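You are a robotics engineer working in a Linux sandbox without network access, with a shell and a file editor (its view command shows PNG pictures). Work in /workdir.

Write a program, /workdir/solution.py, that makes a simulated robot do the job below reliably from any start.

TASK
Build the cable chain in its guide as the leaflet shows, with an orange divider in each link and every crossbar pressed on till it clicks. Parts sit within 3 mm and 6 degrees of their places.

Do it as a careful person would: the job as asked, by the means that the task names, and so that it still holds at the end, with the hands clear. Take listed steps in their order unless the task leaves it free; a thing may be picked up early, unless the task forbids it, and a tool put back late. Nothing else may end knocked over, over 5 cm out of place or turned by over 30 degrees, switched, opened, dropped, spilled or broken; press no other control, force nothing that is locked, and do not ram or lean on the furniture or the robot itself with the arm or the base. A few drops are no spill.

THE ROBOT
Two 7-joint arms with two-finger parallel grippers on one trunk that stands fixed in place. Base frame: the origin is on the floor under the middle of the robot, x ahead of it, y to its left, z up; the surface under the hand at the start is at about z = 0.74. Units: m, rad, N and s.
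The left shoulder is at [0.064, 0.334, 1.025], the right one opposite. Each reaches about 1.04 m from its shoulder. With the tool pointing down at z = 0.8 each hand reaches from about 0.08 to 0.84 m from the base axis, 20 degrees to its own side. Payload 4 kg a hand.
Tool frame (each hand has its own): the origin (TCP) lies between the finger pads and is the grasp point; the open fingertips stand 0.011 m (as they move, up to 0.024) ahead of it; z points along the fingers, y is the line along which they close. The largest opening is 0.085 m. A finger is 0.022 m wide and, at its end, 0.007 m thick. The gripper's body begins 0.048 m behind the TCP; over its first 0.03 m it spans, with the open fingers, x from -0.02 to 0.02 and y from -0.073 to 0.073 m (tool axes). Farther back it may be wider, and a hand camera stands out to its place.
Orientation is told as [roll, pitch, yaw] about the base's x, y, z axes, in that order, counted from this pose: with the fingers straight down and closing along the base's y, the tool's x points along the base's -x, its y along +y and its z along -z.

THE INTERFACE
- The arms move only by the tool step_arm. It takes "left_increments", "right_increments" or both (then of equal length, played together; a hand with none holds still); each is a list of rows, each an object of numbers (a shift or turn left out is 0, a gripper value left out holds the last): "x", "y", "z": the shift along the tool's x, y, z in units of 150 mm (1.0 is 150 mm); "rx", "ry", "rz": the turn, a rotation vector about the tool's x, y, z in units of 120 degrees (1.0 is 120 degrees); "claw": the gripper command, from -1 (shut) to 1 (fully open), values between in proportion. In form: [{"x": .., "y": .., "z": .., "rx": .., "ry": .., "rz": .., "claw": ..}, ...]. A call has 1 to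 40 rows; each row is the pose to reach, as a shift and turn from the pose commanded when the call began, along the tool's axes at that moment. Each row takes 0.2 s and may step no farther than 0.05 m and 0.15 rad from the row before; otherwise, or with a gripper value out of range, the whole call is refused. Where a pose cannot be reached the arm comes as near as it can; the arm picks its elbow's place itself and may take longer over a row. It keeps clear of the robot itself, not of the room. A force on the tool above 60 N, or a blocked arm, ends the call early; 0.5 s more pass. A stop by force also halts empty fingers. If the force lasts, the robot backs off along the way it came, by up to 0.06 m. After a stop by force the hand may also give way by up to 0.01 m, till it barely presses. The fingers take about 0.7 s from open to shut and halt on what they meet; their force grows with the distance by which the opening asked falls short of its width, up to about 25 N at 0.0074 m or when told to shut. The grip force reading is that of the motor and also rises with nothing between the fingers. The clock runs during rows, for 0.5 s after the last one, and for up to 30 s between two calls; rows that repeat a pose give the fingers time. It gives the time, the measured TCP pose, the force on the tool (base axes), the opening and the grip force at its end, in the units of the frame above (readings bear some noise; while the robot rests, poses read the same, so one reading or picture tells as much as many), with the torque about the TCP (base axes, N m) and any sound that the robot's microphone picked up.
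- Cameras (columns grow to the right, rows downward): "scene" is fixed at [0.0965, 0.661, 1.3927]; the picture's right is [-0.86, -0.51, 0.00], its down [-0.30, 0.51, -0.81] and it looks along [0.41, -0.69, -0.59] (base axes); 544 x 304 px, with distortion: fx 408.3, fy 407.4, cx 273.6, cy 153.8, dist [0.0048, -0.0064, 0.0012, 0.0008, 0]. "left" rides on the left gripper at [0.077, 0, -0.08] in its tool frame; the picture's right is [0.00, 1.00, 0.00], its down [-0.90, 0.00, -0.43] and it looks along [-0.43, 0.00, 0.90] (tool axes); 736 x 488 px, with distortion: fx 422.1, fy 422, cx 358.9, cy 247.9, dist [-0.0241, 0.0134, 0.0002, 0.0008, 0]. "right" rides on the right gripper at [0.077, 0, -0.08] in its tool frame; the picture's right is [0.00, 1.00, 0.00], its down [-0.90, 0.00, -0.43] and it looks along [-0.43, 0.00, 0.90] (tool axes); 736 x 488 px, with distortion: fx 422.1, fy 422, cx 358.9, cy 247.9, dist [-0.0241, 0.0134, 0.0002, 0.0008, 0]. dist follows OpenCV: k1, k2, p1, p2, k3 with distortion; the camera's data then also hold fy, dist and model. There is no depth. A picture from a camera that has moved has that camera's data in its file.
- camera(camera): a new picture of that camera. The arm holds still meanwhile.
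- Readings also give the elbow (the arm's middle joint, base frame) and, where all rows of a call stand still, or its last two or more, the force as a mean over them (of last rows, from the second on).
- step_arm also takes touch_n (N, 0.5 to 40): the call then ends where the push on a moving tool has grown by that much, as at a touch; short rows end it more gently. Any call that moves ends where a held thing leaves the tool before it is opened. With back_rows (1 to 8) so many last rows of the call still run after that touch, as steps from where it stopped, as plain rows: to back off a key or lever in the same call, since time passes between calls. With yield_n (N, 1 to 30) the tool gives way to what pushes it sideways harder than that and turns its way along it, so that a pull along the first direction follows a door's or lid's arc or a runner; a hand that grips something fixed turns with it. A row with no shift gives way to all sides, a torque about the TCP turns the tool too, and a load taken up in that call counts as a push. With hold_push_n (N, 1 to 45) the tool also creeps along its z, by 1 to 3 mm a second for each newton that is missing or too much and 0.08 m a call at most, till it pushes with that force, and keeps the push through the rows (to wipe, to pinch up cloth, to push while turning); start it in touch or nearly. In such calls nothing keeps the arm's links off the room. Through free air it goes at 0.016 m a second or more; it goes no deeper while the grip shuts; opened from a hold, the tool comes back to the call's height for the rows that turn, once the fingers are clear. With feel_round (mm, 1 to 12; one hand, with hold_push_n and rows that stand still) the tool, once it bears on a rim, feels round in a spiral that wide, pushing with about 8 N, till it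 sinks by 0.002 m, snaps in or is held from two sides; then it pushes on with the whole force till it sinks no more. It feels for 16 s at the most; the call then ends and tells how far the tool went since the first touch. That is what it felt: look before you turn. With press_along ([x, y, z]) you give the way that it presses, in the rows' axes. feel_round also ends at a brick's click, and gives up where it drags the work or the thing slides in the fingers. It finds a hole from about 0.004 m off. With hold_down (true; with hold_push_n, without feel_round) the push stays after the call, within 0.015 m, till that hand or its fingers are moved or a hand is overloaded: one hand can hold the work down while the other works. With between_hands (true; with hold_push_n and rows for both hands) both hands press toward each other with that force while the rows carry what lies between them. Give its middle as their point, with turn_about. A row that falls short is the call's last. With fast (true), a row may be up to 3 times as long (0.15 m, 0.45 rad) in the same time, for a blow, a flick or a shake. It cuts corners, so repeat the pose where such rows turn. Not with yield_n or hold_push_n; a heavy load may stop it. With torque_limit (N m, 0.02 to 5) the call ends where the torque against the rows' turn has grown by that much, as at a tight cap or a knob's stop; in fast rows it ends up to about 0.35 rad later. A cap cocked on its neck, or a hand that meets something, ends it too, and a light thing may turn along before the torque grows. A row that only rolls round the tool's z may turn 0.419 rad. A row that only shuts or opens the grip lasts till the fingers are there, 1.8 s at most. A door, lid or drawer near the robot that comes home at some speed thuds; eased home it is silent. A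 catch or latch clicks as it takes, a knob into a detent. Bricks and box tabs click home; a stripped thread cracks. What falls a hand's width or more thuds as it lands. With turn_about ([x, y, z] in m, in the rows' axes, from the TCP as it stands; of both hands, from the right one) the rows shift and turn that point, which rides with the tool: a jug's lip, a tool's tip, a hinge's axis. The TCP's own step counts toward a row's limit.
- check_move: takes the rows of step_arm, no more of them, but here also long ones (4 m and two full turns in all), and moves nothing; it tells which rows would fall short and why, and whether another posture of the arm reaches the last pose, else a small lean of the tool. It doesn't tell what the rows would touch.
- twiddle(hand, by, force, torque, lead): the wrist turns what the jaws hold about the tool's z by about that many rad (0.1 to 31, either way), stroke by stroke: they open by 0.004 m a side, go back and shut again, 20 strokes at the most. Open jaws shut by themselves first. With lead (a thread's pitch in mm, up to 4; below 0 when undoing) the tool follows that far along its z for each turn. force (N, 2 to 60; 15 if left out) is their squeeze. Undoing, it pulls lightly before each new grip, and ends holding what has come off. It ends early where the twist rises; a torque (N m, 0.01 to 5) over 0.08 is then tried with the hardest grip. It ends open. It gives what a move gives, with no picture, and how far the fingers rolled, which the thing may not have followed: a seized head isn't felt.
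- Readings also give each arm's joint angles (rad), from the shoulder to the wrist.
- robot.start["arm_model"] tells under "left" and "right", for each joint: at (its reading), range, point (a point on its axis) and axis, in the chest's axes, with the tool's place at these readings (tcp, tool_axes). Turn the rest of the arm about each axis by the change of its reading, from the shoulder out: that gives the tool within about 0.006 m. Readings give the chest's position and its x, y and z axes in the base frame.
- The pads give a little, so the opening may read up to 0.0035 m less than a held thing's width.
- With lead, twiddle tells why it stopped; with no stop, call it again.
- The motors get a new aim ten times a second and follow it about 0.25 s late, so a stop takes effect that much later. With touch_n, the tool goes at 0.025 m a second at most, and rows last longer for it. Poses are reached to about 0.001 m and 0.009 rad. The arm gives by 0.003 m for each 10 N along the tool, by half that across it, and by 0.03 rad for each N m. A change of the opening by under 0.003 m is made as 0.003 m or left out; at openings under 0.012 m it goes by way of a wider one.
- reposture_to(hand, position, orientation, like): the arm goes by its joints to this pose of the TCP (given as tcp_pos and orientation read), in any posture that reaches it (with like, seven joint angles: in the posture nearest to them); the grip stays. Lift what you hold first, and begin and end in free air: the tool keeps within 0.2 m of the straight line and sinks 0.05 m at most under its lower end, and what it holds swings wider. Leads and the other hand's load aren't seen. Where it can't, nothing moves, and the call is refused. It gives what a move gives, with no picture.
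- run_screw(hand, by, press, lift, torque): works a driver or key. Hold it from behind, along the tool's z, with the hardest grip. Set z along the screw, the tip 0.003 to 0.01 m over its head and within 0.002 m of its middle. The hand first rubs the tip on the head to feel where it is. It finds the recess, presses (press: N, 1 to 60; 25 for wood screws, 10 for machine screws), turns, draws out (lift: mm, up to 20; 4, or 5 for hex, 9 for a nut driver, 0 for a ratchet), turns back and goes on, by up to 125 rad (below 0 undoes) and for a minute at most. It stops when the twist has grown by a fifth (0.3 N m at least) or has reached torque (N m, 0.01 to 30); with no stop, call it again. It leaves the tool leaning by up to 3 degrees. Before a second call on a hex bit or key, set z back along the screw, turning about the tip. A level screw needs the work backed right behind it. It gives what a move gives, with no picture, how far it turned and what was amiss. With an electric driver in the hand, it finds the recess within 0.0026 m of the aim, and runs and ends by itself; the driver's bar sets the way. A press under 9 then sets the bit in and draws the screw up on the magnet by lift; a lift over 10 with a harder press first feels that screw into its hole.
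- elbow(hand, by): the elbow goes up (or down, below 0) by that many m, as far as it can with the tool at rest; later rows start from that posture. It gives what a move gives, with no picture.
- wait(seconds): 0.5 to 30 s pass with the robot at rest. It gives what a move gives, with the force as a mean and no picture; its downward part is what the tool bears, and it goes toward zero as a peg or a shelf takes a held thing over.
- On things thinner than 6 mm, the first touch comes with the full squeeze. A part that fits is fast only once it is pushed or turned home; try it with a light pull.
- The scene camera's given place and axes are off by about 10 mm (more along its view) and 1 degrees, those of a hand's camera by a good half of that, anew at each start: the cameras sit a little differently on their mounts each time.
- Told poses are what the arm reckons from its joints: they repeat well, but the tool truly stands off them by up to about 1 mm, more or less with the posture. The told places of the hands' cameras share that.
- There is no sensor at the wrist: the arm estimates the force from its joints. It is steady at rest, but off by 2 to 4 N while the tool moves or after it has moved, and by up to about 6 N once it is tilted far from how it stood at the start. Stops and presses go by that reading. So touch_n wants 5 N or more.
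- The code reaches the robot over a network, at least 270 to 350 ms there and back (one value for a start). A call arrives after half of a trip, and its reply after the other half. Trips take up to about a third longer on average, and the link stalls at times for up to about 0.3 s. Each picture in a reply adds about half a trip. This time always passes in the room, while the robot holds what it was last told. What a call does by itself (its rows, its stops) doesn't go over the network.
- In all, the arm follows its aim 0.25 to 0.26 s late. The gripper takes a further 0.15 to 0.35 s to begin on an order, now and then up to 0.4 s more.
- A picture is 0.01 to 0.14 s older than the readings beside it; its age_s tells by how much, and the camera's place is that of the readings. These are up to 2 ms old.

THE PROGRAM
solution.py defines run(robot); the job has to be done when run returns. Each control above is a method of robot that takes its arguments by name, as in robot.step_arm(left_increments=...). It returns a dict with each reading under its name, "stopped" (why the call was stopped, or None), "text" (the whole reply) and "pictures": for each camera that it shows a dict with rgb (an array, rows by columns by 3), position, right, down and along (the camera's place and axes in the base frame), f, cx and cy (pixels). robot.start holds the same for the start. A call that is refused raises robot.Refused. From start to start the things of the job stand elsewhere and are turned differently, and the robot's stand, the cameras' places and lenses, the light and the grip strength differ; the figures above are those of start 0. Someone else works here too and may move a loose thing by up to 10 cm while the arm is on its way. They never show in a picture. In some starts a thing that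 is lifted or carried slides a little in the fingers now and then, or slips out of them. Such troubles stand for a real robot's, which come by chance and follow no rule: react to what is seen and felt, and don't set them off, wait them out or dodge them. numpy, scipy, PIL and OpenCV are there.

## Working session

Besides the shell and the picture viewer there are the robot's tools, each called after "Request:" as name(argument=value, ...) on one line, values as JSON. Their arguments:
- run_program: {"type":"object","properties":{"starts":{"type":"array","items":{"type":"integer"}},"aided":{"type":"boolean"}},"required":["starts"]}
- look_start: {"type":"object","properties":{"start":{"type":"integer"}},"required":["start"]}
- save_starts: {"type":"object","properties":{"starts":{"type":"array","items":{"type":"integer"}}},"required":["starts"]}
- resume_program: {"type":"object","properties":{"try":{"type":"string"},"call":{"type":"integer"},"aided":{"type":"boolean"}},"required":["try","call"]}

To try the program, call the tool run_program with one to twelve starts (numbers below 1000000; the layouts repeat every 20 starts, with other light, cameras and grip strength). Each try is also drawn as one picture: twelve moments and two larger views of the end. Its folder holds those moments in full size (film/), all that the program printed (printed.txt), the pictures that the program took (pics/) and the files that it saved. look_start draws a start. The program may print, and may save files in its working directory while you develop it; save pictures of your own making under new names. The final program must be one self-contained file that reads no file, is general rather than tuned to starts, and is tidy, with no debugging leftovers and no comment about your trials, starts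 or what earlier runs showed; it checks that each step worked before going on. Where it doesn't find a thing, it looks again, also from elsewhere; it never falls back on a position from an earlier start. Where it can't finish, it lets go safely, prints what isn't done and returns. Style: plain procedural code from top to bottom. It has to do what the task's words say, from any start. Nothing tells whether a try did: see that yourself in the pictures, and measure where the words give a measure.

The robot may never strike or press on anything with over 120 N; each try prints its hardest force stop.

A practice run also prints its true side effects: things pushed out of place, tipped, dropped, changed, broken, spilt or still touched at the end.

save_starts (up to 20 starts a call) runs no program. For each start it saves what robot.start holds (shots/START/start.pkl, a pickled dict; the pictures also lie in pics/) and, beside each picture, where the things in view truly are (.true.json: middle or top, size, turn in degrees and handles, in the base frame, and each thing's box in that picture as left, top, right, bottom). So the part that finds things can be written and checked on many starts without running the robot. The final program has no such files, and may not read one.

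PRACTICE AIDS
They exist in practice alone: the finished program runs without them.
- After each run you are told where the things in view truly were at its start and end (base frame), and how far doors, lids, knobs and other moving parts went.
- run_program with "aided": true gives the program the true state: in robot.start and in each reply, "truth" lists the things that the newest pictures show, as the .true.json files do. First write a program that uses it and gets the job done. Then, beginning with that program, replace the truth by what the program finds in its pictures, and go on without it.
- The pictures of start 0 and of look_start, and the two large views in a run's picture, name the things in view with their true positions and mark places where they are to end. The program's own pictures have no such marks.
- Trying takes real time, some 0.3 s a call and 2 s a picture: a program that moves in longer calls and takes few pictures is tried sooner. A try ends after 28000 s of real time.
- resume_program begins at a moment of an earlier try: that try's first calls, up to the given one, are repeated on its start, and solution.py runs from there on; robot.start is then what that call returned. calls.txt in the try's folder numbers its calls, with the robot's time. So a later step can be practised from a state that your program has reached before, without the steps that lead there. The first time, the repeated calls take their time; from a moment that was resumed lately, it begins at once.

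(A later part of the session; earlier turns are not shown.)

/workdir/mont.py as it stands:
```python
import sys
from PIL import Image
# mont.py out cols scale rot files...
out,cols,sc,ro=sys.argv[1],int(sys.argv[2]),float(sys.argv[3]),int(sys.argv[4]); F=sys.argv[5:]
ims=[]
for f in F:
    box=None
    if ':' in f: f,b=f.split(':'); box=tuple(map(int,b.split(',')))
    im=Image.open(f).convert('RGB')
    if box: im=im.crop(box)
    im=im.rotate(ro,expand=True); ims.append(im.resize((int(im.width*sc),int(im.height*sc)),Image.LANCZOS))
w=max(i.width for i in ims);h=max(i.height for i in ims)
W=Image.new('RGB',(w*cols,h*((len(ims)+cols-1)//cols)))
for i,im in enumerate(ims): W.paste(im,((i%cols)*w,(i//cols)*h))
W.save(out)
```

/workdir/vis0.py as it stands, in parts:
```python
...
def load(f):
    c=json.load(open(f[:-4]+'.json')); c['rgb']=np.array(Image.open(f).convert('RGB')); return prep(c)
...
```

Request:
run_program(starts=[20,22,23,25,27,30,34,35,36,39], aided=true)

```text
start 20: the program ran to its end; ended at 74 s after 31 calls; force stops 0; side effects: none; picture: runs/009_start20/film.png
truly, at the start (base frame, m): divider middle [0.351, -0.282, 0.763], turned -88.0 degrees; chain link middle [0.363, 0.075, 0.757], turned 166.0 degrees; divider middle [0.393, -0.281, 0.763], turned -88.0 degrees; chain link middle [0.375, -0.011, 0.757], turned 175.0 degrees; divider middle [0.435, -0.28, 0.763], turned -88.0 degrees; chain link middle [0.336, -0.104, 0.757], turned 18.0 degrees; divider middle [0.477, -0.279, 0.763], turned -88.0 degrees; chain link middle [0.374, -0.2, 0.757], turned -179.0 degrees; divider middle [0.519, -0.278, 0.763], turned -88.0 degrees; end bracket middle [0.591, 0.291, 0.757], turned 142.0 degrees; crossbar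 middle [0.273, -0.245, 0.747], turned 1.0 degrees; crossbar middle [0.468, -0.383, 0.747], turned -87.0 degrees; crossbar middle [0.619, -0.298, 0.747], turned 36.0 degrees; crossbar middle [0.352, -0.397, 0.747], turned -161.0 degrees; crossbar middle [0.586, -0.371, 0.747], turned -111.0 degrees; chain leaflet middle [0.695, -0.025, 0.873], turned -89.0 degrees
truly, at the end (base frame, m): chain link middle [0.363, 0.195, 0.757], turned 132.0 degrees; divider middle [0.351, -0.282, 0.763], turned -88.0 degrees; chain link middle [0.363, 0.075, 0.757], turned 166.0 degrees; divider middle [0.393, -0.281, 0.763], turned -88.0 degrees; chain link middle [0.375, -0.011, 0.757], turned 175.0 degrees; divider middle [0.435, -0.28, 0.763], turned -88.0 degrees; chain link middle [0.336, -0.104, 0.757], turned 18.0 degrees; divider middle [0.477, -0.279, 0.763], turned -88.0 degrees; chain link middle [0.374, -0.2, 0.757], turned -179.0 degrees; divider middle [0.519, -0.278, 0.763], turned -88.0 degrees; end bracket middle [0.591, 0.291, 0.757], turned 142.0 degrees; crossbar middle [0.273, -0.245, 0.747], turned 1.0 degrees; crossbar middle [0.468, -0.383, 0.747], turned -87.0 degrees; crossbar middle [0.619, -0.298, 0.747], turned 36.0 degrees; crossbar middle [0.352, -0.397, 0.747], turned -161.0 degrees; crossbar middle [0.586, -0.371, 0.747], turned -111.0 degrees
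74.0 [-0.4 -0.3 -0.2] [ 0.3 -0.2 -0.2] [0.4 0.3 0.2]

start 22: the program ran to its end; ended at 73 s after 31 calls; force stops 0; side effects: none; picture: runs/009_start22/film.png
truly, at the start (base frame, m): chain link middle [0.408, 0.205, 0.757], turned -69.0 degrees; divider middle [0.503, -0.316, 0.763], turned -77.0 degrees; chain link middle [0.431, 0.088, 0.757], turned -3.0 degrees; divider middle [0.544, -0.307, 0.763], turned -77.0 degrees; chain link middle [0.436, -0.006, 0.757], turned -176.0 degrees; divider middle [0.585, -0.297, 0.763], turned -77.0 degrees; chain link middle [0.472, -0.095, 0.757], turned 168.0 degrees; divider middle [0.626, -0.287, 0.763], turned -77.0 degrees; chain link middle [0.409, -0.231, 0.757], turned 160.0 degrees; divider middle [0.667, -0.278, 0.763], turned -77.0 degrees; end bracket middle [0.516, 0.18, 0.757], turned 96.0 degrees; crossbar middle [0.399, -0.396, 0.747], turned -137.0 degrees; crossbar middle [0.619, -0.397, 0.747], turned 50.0 degrees; crossbar middle [0.661, -0.201, 0.748], turned -123.0 degrees; crossbar middle [0.771, -0.398, 0.747], turned 103.0 degrees; crossbar middle [0.467, -0.416, 0.747], turned -14.0 degrees
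truly, at the end (base frame, m): chain link middle [0.408, 0.205, 0.757], turned -69.0 degrees; divider middle [0.503, -0.316, 0.763], turned -77.0 degrees; chain link middle [0.431, 0.088, 0.757], turned -3.0 degrees; divider middle [0.544, -0.307, 0.763], turned -77.0 degrees; chain link middle [0.436, -0.006, 0.757], turned -176.0 degrees; divider middle [0.585, -0.297, 0.763], turned -77.0 degrees; chain link middle [0.472, -0.095, 0.757], turned 168.0 degrees; divider middle [0.626, -0.287, 0.763], turned -77.0 degrees; chain link middle [0.409, -0.231, 0.757], turned 160.0 degrees; divider middle [0.667, -0.278, 0.763], turned -77.0 degrees; end bracket middle [0.516, 0.18, 0.757], turned 96.0 degrees; crossbar middle [0.399, -0.396, 0.747], turned -137.0 degrees; crossbar middle [0.619, -0.397, 0.747], turned 50.0 degrees; crossbar middle [0.661, -0.201, 0.748], turned -123.0 degrees; crossbar middle [0.771, -0.398, 0.747], turned 103.0 degrees; crossbar middle [0.467, -0.416, 0.747], turned -14.0 degrees
73.2 [-0. -0.  0.] [ 0.1  0.1 -0.1] [0.3 0.2 0.2]

start 23: the program ran to its end; ended at 72 s after 31 calls; force stops 0; side effects: none; picture: runs/009_start23/film.png
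truly, at the start (base frame, m): chain link middle [0.562, 0.287, 0.757], turned -180.0 degrees; divider middle [0.398, -0.283, 0.763], turned -101.0 degrees; chain link middle [0.584, 0.043, 0.757], turned 95.0 degrees; divider middle [0.439, -0.292, 0.763], turned -101.0 degrees; chain link middle [0.403, 0.109, 0.757], turned 178.0 degrees; divider middle [0.48, -0.3, 0.763], turned -101.0 degrees; chain link middle [0.378, 0.016, 0.757], turned 5.0 degrees; divider middle [0.521, -0.308, 0.763], turned -101.0 degrees; chain link middle [0.398, -0.407, 0.757], turned -88.0 degrees; divider middle [0.562, -0.317, 0.763], turned -101.0 degrees; end bracket middle [0.394, 0.24, 0.757], turned -161.0 degrees; crossbar middle [0.29, -0.394, 0.747], turned 105.0 degrees; crossbar middle [0.659, -0.352, 0.747], turned 155.0 degrees; crossbar middle [0.423, -0.072, 0.747], turned -156.0 degrees; crossbar middle [0.314, -0.106, 0.747], turned 66.0 degrees; crossbar middle [0.565, -0.402, 0.747], turned 82.0 degrees
truly, at the end (base frame, m): chain link middle [0.562, 0.287, 0.757], turned -180.0 degrees; divider middle [0.398, -0.283, 0.763], turned -101.0 degrees; chain link middle [0.584, 0.043, 0.757], turned 95.0 degrees; divider middle [0.439, -0.292, 0.763], turned -101.0 degrees; chain link middle [0.403, 0.109, 0.757], turned 178.0 degrees; divider middle [0.48, -0.3, 0.763], turned -101.0 degrees; chain link middle [0.378, 0.016, 0.757], turned 5.0 degrees; divider middle [0.521, -0.308, 0.763], turned -101.0 degrees; chain link middle [0.398, -0.407, 0.757], turned -88.0 degrees; divider middle [0.562, -0.317, 0.763], turned -101.0 degrees; end bracket middle [0.394, 0.24, 0.757], turned -161.0 degrees; crossbar middle [0.29, -0.394, 0.747], turned 105.0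 degrees; crossbar middle [0.659, -0.352, 0.747], turned 155.0 degrees; crossbar middle [0.423, -0.072, 0.747], turned -156.0 degrees; crossbar middle [0.314, -0.106, 0.747], turned 66.0 degrees; crossbar middle [0.565, -0.402, 0.747], turned 82.0 degrees
72.3 [-0.3 -0.   0.1] [ 0.1 -0.  -0.2] [0.4 0.3 0.4]

start 25: the program ran to its end; ended at 73 s after 31 calls; force stops 0; side effects: none; picture: runs/009_start25/film.png
truly, at the start (base frame, m): chain link middle [0.529, 0.082, 0.757], turned 100.0 degrees; divider middle [0.517, -0.272, 0.763], turned -87.0 degrees; chain link middle [0.567, 0.276, 0.757], turned 77.0 degrees; divider middle [0.559, -0.27, 0.763], turned -87.0 degrees; chain link middle [0.502, -0.024, 0.757], turned 174.0 degrees; divider middle [0.601, -0.268, 0.763], turned -87.0 degrees; chain link middle [0.472, -0.132, 0.757], turned 132.0 degrees; divider middle [0.643, -0.266, 0.763], turned -87.0 degrees; chain link middle [0.72, 0.04, 0.757], turned 99.0 degrees; divider middle [0.685, -0.264, 0.763], turned -87.0 degrees; end bracket middle [0.779, 0.255, 0.757], turned -151.0 degrees; crossbar middle [0.62, -0.353, 0.747], turned 68.0 degrees; crossbar middle [0.448, -0.294, 0.747], turned 21.0 degrees; crossbar middle [0.482, -0.399, 0.747], turned -33.0 degrees; crossbar middle [0.745, -0.398, 0.747], turned -52.0 degrees; crossbar middle [0.735, -0.187, 0.747], turned 162.0 degrees
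truly, at the end (base frame, m): chain link middle [0.529, 0.082, 0.757], turned 100.0 degrees; divider middle [0.517, -0.272, 0.763], turned -87.0 degrees; chain link middle [0.567, 0.276, 0.757], turned 77.0 degrees; chain link middle [0.502, -0.024, 0.757], turned 174.0 degrees; chain link middle [0.472, -0.132, 0.757], turned 132.0 degrees; chain link middle [0.72, 0.04, 0.757], turned 99.0 degrees; end bracket middle [0.779, 0.255, 0.757], turned -151.0 degrees; crossbar middle [0.62, -0.353, 0.747], turned 68.0 degrees; crossbar middle [0.448, -0.294, 0.747], turned 21.0 degrees; crossbar middle [0.482, -0.399, 0.747], turned -33.0 degrees; crossbar middle [0.745, -0.398, 0.747], turned -52.0 degrees; crossbar middle [0.735, -0.187, 0.747], turned 162.0 degrees; oak sample middle [0.508, 0.44, 0.748], turned -4.0 degrees; brown mailer right inner wall middle [0.548, 0.544, 0.741], turned to 0.0 degrees (shut 90.0, open 0.0); brown mailer right wall top middle [0.548, 0.577, 0.741], turned to 0.0 degrees (shut 90.0, open 0.0); brown mailer right front ear middle [0.462, 0.62, 0.741], turned to -0.0 degrees (shut 90.0, open 0.0)
truly, parts that move: brown mailer right inner wall turns from 90 (shut) to 0 (open) degrees: 0 at the start, 0 to 0 on the way, 0 at the end; brown mailer right wall top turns from 90 (shut) to 0 (open) degrees: 0 at the start, 0 to 0 on the way, 0 at the end; brown mailer right front ear turns from 90 (shut) to 0 (open) degrees: -0 at the start, -0 to -0 on the way, -0 at the end
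72.8 [-0.2 -0.3 -0.1] [ 0.1  0.1 -0.2] [0.3 0.4 0.3]

start 27: the program ran to its end; ended at 76 s after 31 calls; force stops 0; side effects: none; picture: runs/009_start27/film.png
truly, at the start (base frame, m): chain link middle [0.584, 0.159, 0.757], turned 103.0 degrees; divider middle [0.434, -0.374, 0.763], turned -92.0 degrees; chain link middle [0.45, -0.043, 0.757], turned 136.0 degrees; divider middle [0.476, -0.376, 0.763], turned -92.0 degrees; chain link middle [0.464, 0.076, 0.757], turned -153.0 degrees; divider middle [0.518, -0.378, 0.763], turned -92.0 degrees; chain link middle [0.467, -0.179, 0.757], turned -30.0 degrees; divider middle [0.56, -0.379, 0.763], turned -92.0 degrees; chain link middle [0.471, -0.276, 0.757], turned -179.0 degrees; divider middle [0.602, -0.381, 0.763], turned -92.0 degrees; end bracket middle [0.703, 0.14, 0.757], turned -75.0 degrees; crossbar middle [0.438, -0.501, 0.747], turned -142.0 degrees; crossbar middle [0.721, -0.314, 0.747], turned 33.0 degrees; crossbar middle [0.531, -0.461, 0.747], turned 145.0 degrees; crossbar middle [0.585, -0.109, 0.747], turned -175.0 degrees; crossbar middle [0.653, -0.454, 0.747], turned -104.0 degrees
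truly, at the end (base frame, m): chain link middle [0.584, 0.159, 0.757], turned 103.0 degrees; divider middle [0.434, -0.374, 0.763], turned -92.0 degrees; chain link middle [0.45, -0.043, 0.757], turned 136.0 degrees; divider middle [0.476, -0.376, 0.763], turned -92.0 degrees; chain link middle [0.464, 0.076, 0.757], turned -153.0 degrees; chain link middle [0.467, -0.179, 0.757], turned -30.0 degrees; chain link middle [0.471, -0.276, 0.757], turned -179.0 degrees; end bracket middle [0.703, 0.14, 0.757], turned -75.0 degrees; crossbar middle [0.438, -0.501, 0.747], turned -142.0 degrees; crossbar middle [0.585, -0.109, 0.747], turned -175.0 degrees; oak sample middle [0.508, 0.34, 0.748], turned -4.0 degrees; brown mailer right front ear middle [0.462, 0.52, 0.741], turned to -0.0 degrees (shut 90.0, open 0.0); brown mailer right inner wall middle [0.548, 0.444, 0.741], turned to 0.0 degrees (shut 90.0, open 0.0); brown mailer right wall top middle [0.548, 0.477, 0.741], turned to 0.0 degrees (shut 90.0, open 0.0); divider rest middle [0.518, -0.378, 0.748], turned -92.0 degrees; brown mailer right outer wall middle [0.548, 0.511, 0.741], turned to -0.0 degrees (shut 90.0, open 0.0)
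truly, parts that move: brown mailer right front ear turns from 90 (shut) to 0 (open) degrees: -0 at the start, -0 to -0 on the way, -0 at the end; brown mailer right inner wall turns from 90 (shut) to 0 (open) degrees: 0 at the start, 0 to 0 on the way, 0 at the end; brown mailer right wall top turns from 90 (shut) to 0 (open) degrees: 0 at the start, 0 to 0 on the way, 0 at the end; brown mailer right outer wall turns from 90 (shut) to 0 (open) degrees: -0 at the start, -0 to -0 on the way, -0 at the end
76.1 [-0.2 -0.1  0.3] [ 0.1  0.  -0.2] [0.3 0.2 0.4]

start 30: the program ran to its end; ended at 76 s after 31 calls; force stops 0; side effects: none; picture: runs/009_start30/film.png
truly, at the start (base frame, m): chain link middle [0.568, 0.207, 0.757], turned 142.0 degrees; divider middle [0.413, -0.341, 0.763], turned -96.0 degrees; chain link middle [0.423, 0.0, 0.757], turned -96.0 degrees; divider middle [0.455, -0.345, 0.763], turned -96.0 degrees; chain link middle [0.334, -0.102, 0.757], turned 100.0 degrees; divider middle [0.497, -0.35, 0.763], turned -96.0 degrees; chain link middle [0.438, -0.116, 0.757], turned 139.0 degrees; divider middle [0.538, -0.354, 0.763], turned -96.0 degrees; chain link middle [0.393, -0.483, 0.757], turned 87.0 degrees; divider middle [0.58, -0.359, 0.763], turned -96.0 degrees; end bracket middle [0.379, 0.217, 0.757], turned -88.0 degrees; crossbar middle [0.333, -0.289, 0.747], turned -116.0 degrees; crossbar middle [0.696, -0.41, 0.747], turned 84.0 degrees; crossbar middle [0.535, -0.432, 0.747], turned -125.0 degrees; crossbar middle [0.413, -0.248, 0.747], turned 8.0 degrees; crossbar middle [0.619, -0.449, 0.747], turned -64.0 degrees
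truly, at the end (base frame, m): chain link middle [0.568, 0.207, 0.757], turned 142.0 degrees; divider middle [0.413, -0.341, 0.763], turned -96.0 degrees; chain link middle [0.423, 0.0, 0.757], turned -96.0 degrees; divider middle [0.455, -0.345, 0.763], turned -96.0 degrees; chain link middle [0.334, -0.102, 0.757], turned 100.0 degrees; divider middle [0.497, -0.35, 0.763], turned -96.0 degrees; chain link middle [0.438, -0.116, 0.757], turned 139.0 degrees; divider middle [0.538, -0.354, 0.763], turned -96.0 degrees; chain link middle [0.393, -0.483, 0.757], turned 87.0 degrees; divider middle [0.58, -0.359, 0.763], turned -96.0 degrees; end bracket middle [0.379, 0.217, 0.757], turned -88.0 degrees; crossbar middle [0.333, -0.289, 0.747], turned -116.0 degrees; crossbar middle [0.696, -0.41, 0.747], turned 84.0 degrees; crossbar middle [0.535, -0.432, 0.747], turned -125.0 degrees; crossbar middle [0.413, -0.248, 0.747], turned 8.0 degrees; crossbar middle [0.619, -0.449, 0.747], turned -64.0 degrees
76.1 [-0.2 -0.2 -0. ] [-0.1  0.1 -0.1] [0.3 0.3 0.4]

start 34: the program ran to its end; ended at 77 s after 31 calls; force stops 0; side effects: none; picture: runs/009_start34/film.png
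truly, at the start (base frame, m): chain link middle [0.644, 0.328, 0.757], turned -36.0 degrees; divider middle [0.519, -0.311, 0.763], turned -75.0 degrees; chain link middle [0.557, 0.081, 0.757], turned 84.0 degrees; divider middle [0.559, -0.301, 0.763], turned -75.0 degrees; chain link middle [0.58, -0.025, 0.757], turned 175.0 degrees; divider middle [0.6, -0.29, 0.763], turned -75.0 degrees; chain link middle [0.55, -0.111, 0.757], turned 3.0 degrees; divider middle [0.641, -0.279, 0.763], turned -75.0 degrees; chain link middle [0.518, -0.191, 0.757], turned 1.0 degrees; divider middle [0.681, -0.269, 0.763], turned -75.0 degrees; end bracket middle [0.774, 0.321, 0.757], turned 74.0 degrees; crossbar middle [0.645, -0.175, 0.747], turned -148.0 degrees; crossbar middle [0.668, -0.376, 0.747], turned 85.0 degrees; crossbar middle [0.729, -0.41, 0.747], turned 167.0 degrees; crossbar middle [0.631, -0.441, 0.747], turned 102.0 degrees; crossbar middle [0.879, -0.409, 0.747], turned 168.0 degrees
truly, at the end (base frame, m): chain link middle [0.644, 0.328, 0.757], turned -36.0 degrees; divider middle [0.519, -0.311, 0.763], turned -75.0 degrees; chain link middle [0.557, 0.081, 0.757], turned 84.0 degrees; chain link middle [0.58, -0.025, 0.757], turned 175.0 degrees; chain link middle [0.55, -0.111, 0.757], turned 3.0 degrees; chain link middle [0.518, -0.191, 0.757], turned 1.0 degrees; end bracket middle [0.774, 0.321, 0.757], turned 74.0 degrees; crossbar middle [0.645, -0.175, 0.747], turned -148.0 degrees; crossbar middle [0.668, -0.376, 0.747], turned 85.0 degrees; crossbar middle [0.729, -0.41, 0.747], turned 167.0 degrees; crossbar middle [0.631, -0.441, 0.747], turned 102.0 degrees; crossbar middle [0.879, -0.409, 0.747], turned 168.0 degrees; oak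 sample middle [0.558, 0.44, 0.748], turned -4.0 degrees; divider rest middle [0.6, -0.29, 0.748], turned -75.0 degrees; brown mailer right inner wall middle [0.598, 0.544, 0.741], turned to 0.0 degrees (shut 90.0, open 0.0); brown mailer right front ear middle [0.512, 0.62, 0.741], turned to -0.0 degrees (shut 90.0, open 0.0)
truly, parts that move: brown mailer right inner wall turns from 90 (shut) to 0 (open) degrees: 0 at the start, 0 to 0 on the way, 0 at the end; brown mailer right front ear turns from 90 (shut) to 0 (open) degrees: -0 at the start, -0 to -0 on the way, -0 at the end
77.2 [-0.3 -0.2 -0.3] [-0.1 -0.  -0.3] [0.3 0.2 0.5]

start 35: the program ran to its end; ended at 74 s after 31 calls; force stops 0; side effects: none; picture: runs/009_start35/film.png
truly, at the start (base frame, m): chain link middle [0.43, 0.183, 0.757], turned -157.0 degrees; divider middle [0.451, -0.319, 0.763], turned -91.0 degrees; chain link middle [0.414, 0.081, 0.757], turned -173.0 degrees; divider middle [0.493, -0.319, 0.763], turned -91.0 degrees; chain link middle [0.48, -0.022, 0.757], turned -170.0 degrees; divider middle [0.535, -0.32, 0.763], turned -91.0 degrees; chain link middle [0.479, -0.124, 0.757], turned 6.0 degrees; divider middle [0.577, -0.32, 0.763], turned -91.0 degrees; chain link middle [0.438, -0.225, 0.757], turned -168.0 degrees; divider middle [0.619, -0.321, 0.763], turned -91.0 degrees; end bracket middle [0.494, 0.337, 0.757], turned 46.0 degrees; crossbar middle [0.673, -0.255, 0.747], turned 105.0 degrees; crossbar middle [0.491, -0.42, 0.747], turned -136.0 degrees; crossbar middle [0.604, -0.396, 0.747], turned 104.0 degrees; crossbar middle [0.396, -0.403, 0.747], turned -100.0 degrees; crossbar middle [0.676, -0.141, 0.747], turned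 -78.0 degrees
truly, at the end (base frame, m): chain link middle [0.43, 0.183, 0.757], turned -157.0 degrees; divider middle [0.451, -0.319, 0.763], turned -91.0 degrees; chain link middle [0.414, 0.081, 0.757], turned -173.0 degrees; divider middle [0.493, -0.319, 0.763], turned -91.0 degrees; chain link middle [0.48, -0.022, 0.757], turned -170.0 degrees; divider middle [0.535, -0.32, 0.763], turned -91.0 degrees; chain link middle [0.479, -0.124, 0.757], turned 6.0 degrees; divider middle [0.577, -0.32, 0.763], turned -91.0 degrees; chain link middle [0.438, -0.225, 0.757], turned -168.0 degrees; divider middle [0.619, -0.321, 0.763], turned -91.0 degrees; end bracket middle [0.494, 0.337, 0.757], turned 46.0 degrees; crossbar middle [0.673, -0.255, 0.747], turned 105.0 degrees; crossbar middle [0.491, -0.42, 0.747], turned -136.0 degrees; crossbar middle [0.604, -0.396, 0.747], turned 104.0 degrees; crossbar middle [0.396, -0.403, 0.747], turned -100.0 degrees; crossbar middle [0.676, -0.141, 0.747], turned -78.0 degrees
73.6 [-0.1 -0.4  0.1] [-0.1  0.1 -0.1] [0.3 0.4 0.5]

start 36: the program ran to its end; ended at 74 s after 31 calls; force stops 0; side effects: none; picture: runs/009_start36/film.png
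truly, at the start (base frame, m): chain link middle [0.328, 0.147, 0.757], turned -8.0 degrees; divider middle [0.365, -0.365, 0.763], turned -87.0 degrees; chain link middle [0.375, -0.029, 0.757], turned -32.0 degrees; divider middle [0.407, -0.363, 0.763], turned -87.0 degrees; chain link middle [0.523, 0.191, 0.757], turned -3.0 degrees; divider middle [0.449, -0.36, 0.763], turned -87.0 degrees; chain link middle [0.322, -0.158, 0.757], turned 179.0 degrees; divider middle [0.491, -0.358, 0.763], turned -87.0 degrees; chain link middle [0.358, -0.265, 0.757], turned 176.0 degrees; divider middle [0.533, -0.355, 0.763], turned -87.0 degrees; end bracket middle [0.447, 0.29, 0.757], turned 114.0 degrees; crossbar middle [0.407, -0.437, 0.747], turned -90.0 degrees; crossbar middle [0.506, -0.469, 0.747], turned 136.0 degrees; crossbar middle [0.67, -0.344, 0.747], turned -154.0 degrees; crossbar middle [0.33, -0.477, 0.747], turned -43.0 degrees; crossbar middle [0.544, -0.275, 0.747], turned 139.0 degrees
truly, at the end (base frame, m): chain link middle [0.328, 0.147, 0.757], turned -8.0 degrees; divider middle [0.365, -0.365, 0.763], turned -87.0 degrees; chain link middle [0.375, -0.029, 0.757], turned -32.0 degrees; divider middle [0.407, -0.363, 0.763], turned -87.0 degrees; chain link middle [0.523, 0.191, 0.757], turned -3.0 degrees; divider middle [0.449, -0.36, 0.763], turned -87.0 degrees; chain link middle [0.322, -0.158, 0.757], turned 179.0 degrees; divider middle [0.491, -0.358, 0.763], turned -87.0 degrees; chain link middle [0.358, -0.265, 0.757], turned 176.0 degrees; divider middle [0.533, -0.355, 0.763], turned -87.0 degrees; end bracket middle [0.447, 0.29, 0.757], turned 114.0 degrees; crossbar middle [0.407, -0.437, 0.747], turned -90.0 degrees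; crossbar middle [0.506, -0.469, 0.747], turned 136.0 degrees; crossbar middle [0.67, -0.344, 0.747], turned -154.0 degrees; crossbar middle [0.33, -0.477, 0.747], turned -43.0 degrees; crossbar middle [0.544, -0.275, 0.747], turned 139.0 degrees
74.0 [-0.1 -0.3  0.1] [ 0.  -0.  -0.2] [0.3 0.3 0.3]

start 39: the program ran to its end; ended at 73 s after 31 calls; force stops 0; side effects: none; picture: runs/009_start39/film.png
truly, at the start (base frame, m): chain link middle [0.518, 0.279, 0.757], turned -71.0 degrees; divider middle [0.567, -0.321, 0.763], turned -87.0 degrees; chain link middle [0.559, 0.082, 0.757], turned -35.0 degrees; divider middle [0.609, -0.319, 0.763], turned -87.0 degrees; chain link middle [0.573, -0.025, 0.757], turned -179.0 degrees; divider middle [0.651, -0.317, 0.763], turned -87.0 degrees; chain link middle [0.551, -0.121, 0.757], turned -175.0 degrees; divider middle [0.693, -0.315, 0.763], turned -87.0 degrees; chain link middle [0.564, -0.208, 0.757], turned -172.0 degrees; divider middle [0.735, -0.313, 0.763], turned -87.0 degrees; end bracket middle [0.669, 0.285, 0.757], turned -150.0 degrees; crossbar middle [0.692, -0.398, 0.747], turned -135.0 degrees; crossbar middle [0.846, -0.419, 0.747], turned -56.0 degrees; crossbar middle [0.571, -0.437, 0.747], turned 55.0 degrees; crossbar middle [0.473, -0.215, 0.747], turned -130.0 degrees; crossbar middle [0.787, -0.217, 0.747], turned 16.0 degrees
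truly, at the end (base frame, m): chain link middle [0.518, 0.279, 0.757], turned -71.0 degrees; chain link middle [0.559, 0.082, 0.757], turned -35.0 degrees; chain link middle [0.573, -0.025, 0.757], turned -179.0 degrees; chain link middle [0.551, -0.121, 0.757], turned -175.0 degrees; divider middle [0.693, -0.315, 0.763], turned -87.0 degrees; chain link middle [0.564, -0.208, 0.757], turned -172.0 degrees; end bracket middle [0.669, 0.285, 0.757], turned -150.0 degrees; crossbar middle [0.692, -0.398, 0.747], turned -135.0 degrees; crossbar middle [0.846, -0.419, 0.747], turned -56.0 degrees; crossbar middle [0.571, -0.437, 0.747], turned 55.0 degrees; crossbar middle [0.473, -0.215, 0.747], turned -130.0 degrees; crossbar middle [0.787, -0.217, 0.747], turned 16.0 degrees; oak sample middle [0.558, 0.44, 0.748], turned -4.0 degrees; brown mailer right inner wall middle [0.598, 0.544, 0.741], turned to 0.0 degrees (shut 90.0, open 0.0); brown mailer right front ear middle [0.512, 0.62, 0.741], turned to -0.0 degrees (shut 90.0, open 0.0); brown mailer right wall top middle [0.598, 0.577, 0.741], turned to 0.0 degrees (shut 90.0, open 0.0)
truly, parts that move: brown mailer right inner wall turns from 90 (shut) to 0 (open) degrees: 0 at the start, 0 to 0 on the way, 0 at the end; brown mailer right front ear turns from 90 (shut) to 0 (open) degrees: -0 at the start, -0 to -0 on the way, -0 at the end; brown mailer right wall top turns from 90 (shut) to 0 (open) degrees: 0 at the start, 0 to 0 on the way, 0 at the end
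72.9 [-0.1 -0.2 -0.1] [ 0.   0.2 -0.1] [0.2 0.4 0.3]
```

```bash
cd /workdir; F=""; for s in 20 22 23 25 27 30 34 35 36 39; do F="$F $(ls runs/009_start$s/pics/*left.png | sed -n 6p) $(ls runs/009_start$s/pics/*right.png | sed -n 4p)"; done; python3 mont.py v/a.png 4 0.5 180 $F; python3 - <<'EOF'
import pickle
for s in (20,22,23,25,27,30,34,35,36,39):
    S=pickle.load(open(f'runs/009_start{s}/survey.pkl','rb'))
    print(s,set((tuple(t['centre']),t['yaw']) for v in S for t in v['truth'] if t['name']=='chain leaflet'))
EOF
```

```text
20 {((0.695, -0.025, 0.873), -89.0)}
22 set()
23 {((0.733, -0.071, 0.873), -91.0)}
25 set()
27 set()
30 set()
34 set()
35 set()
36 set()
39 set()
```

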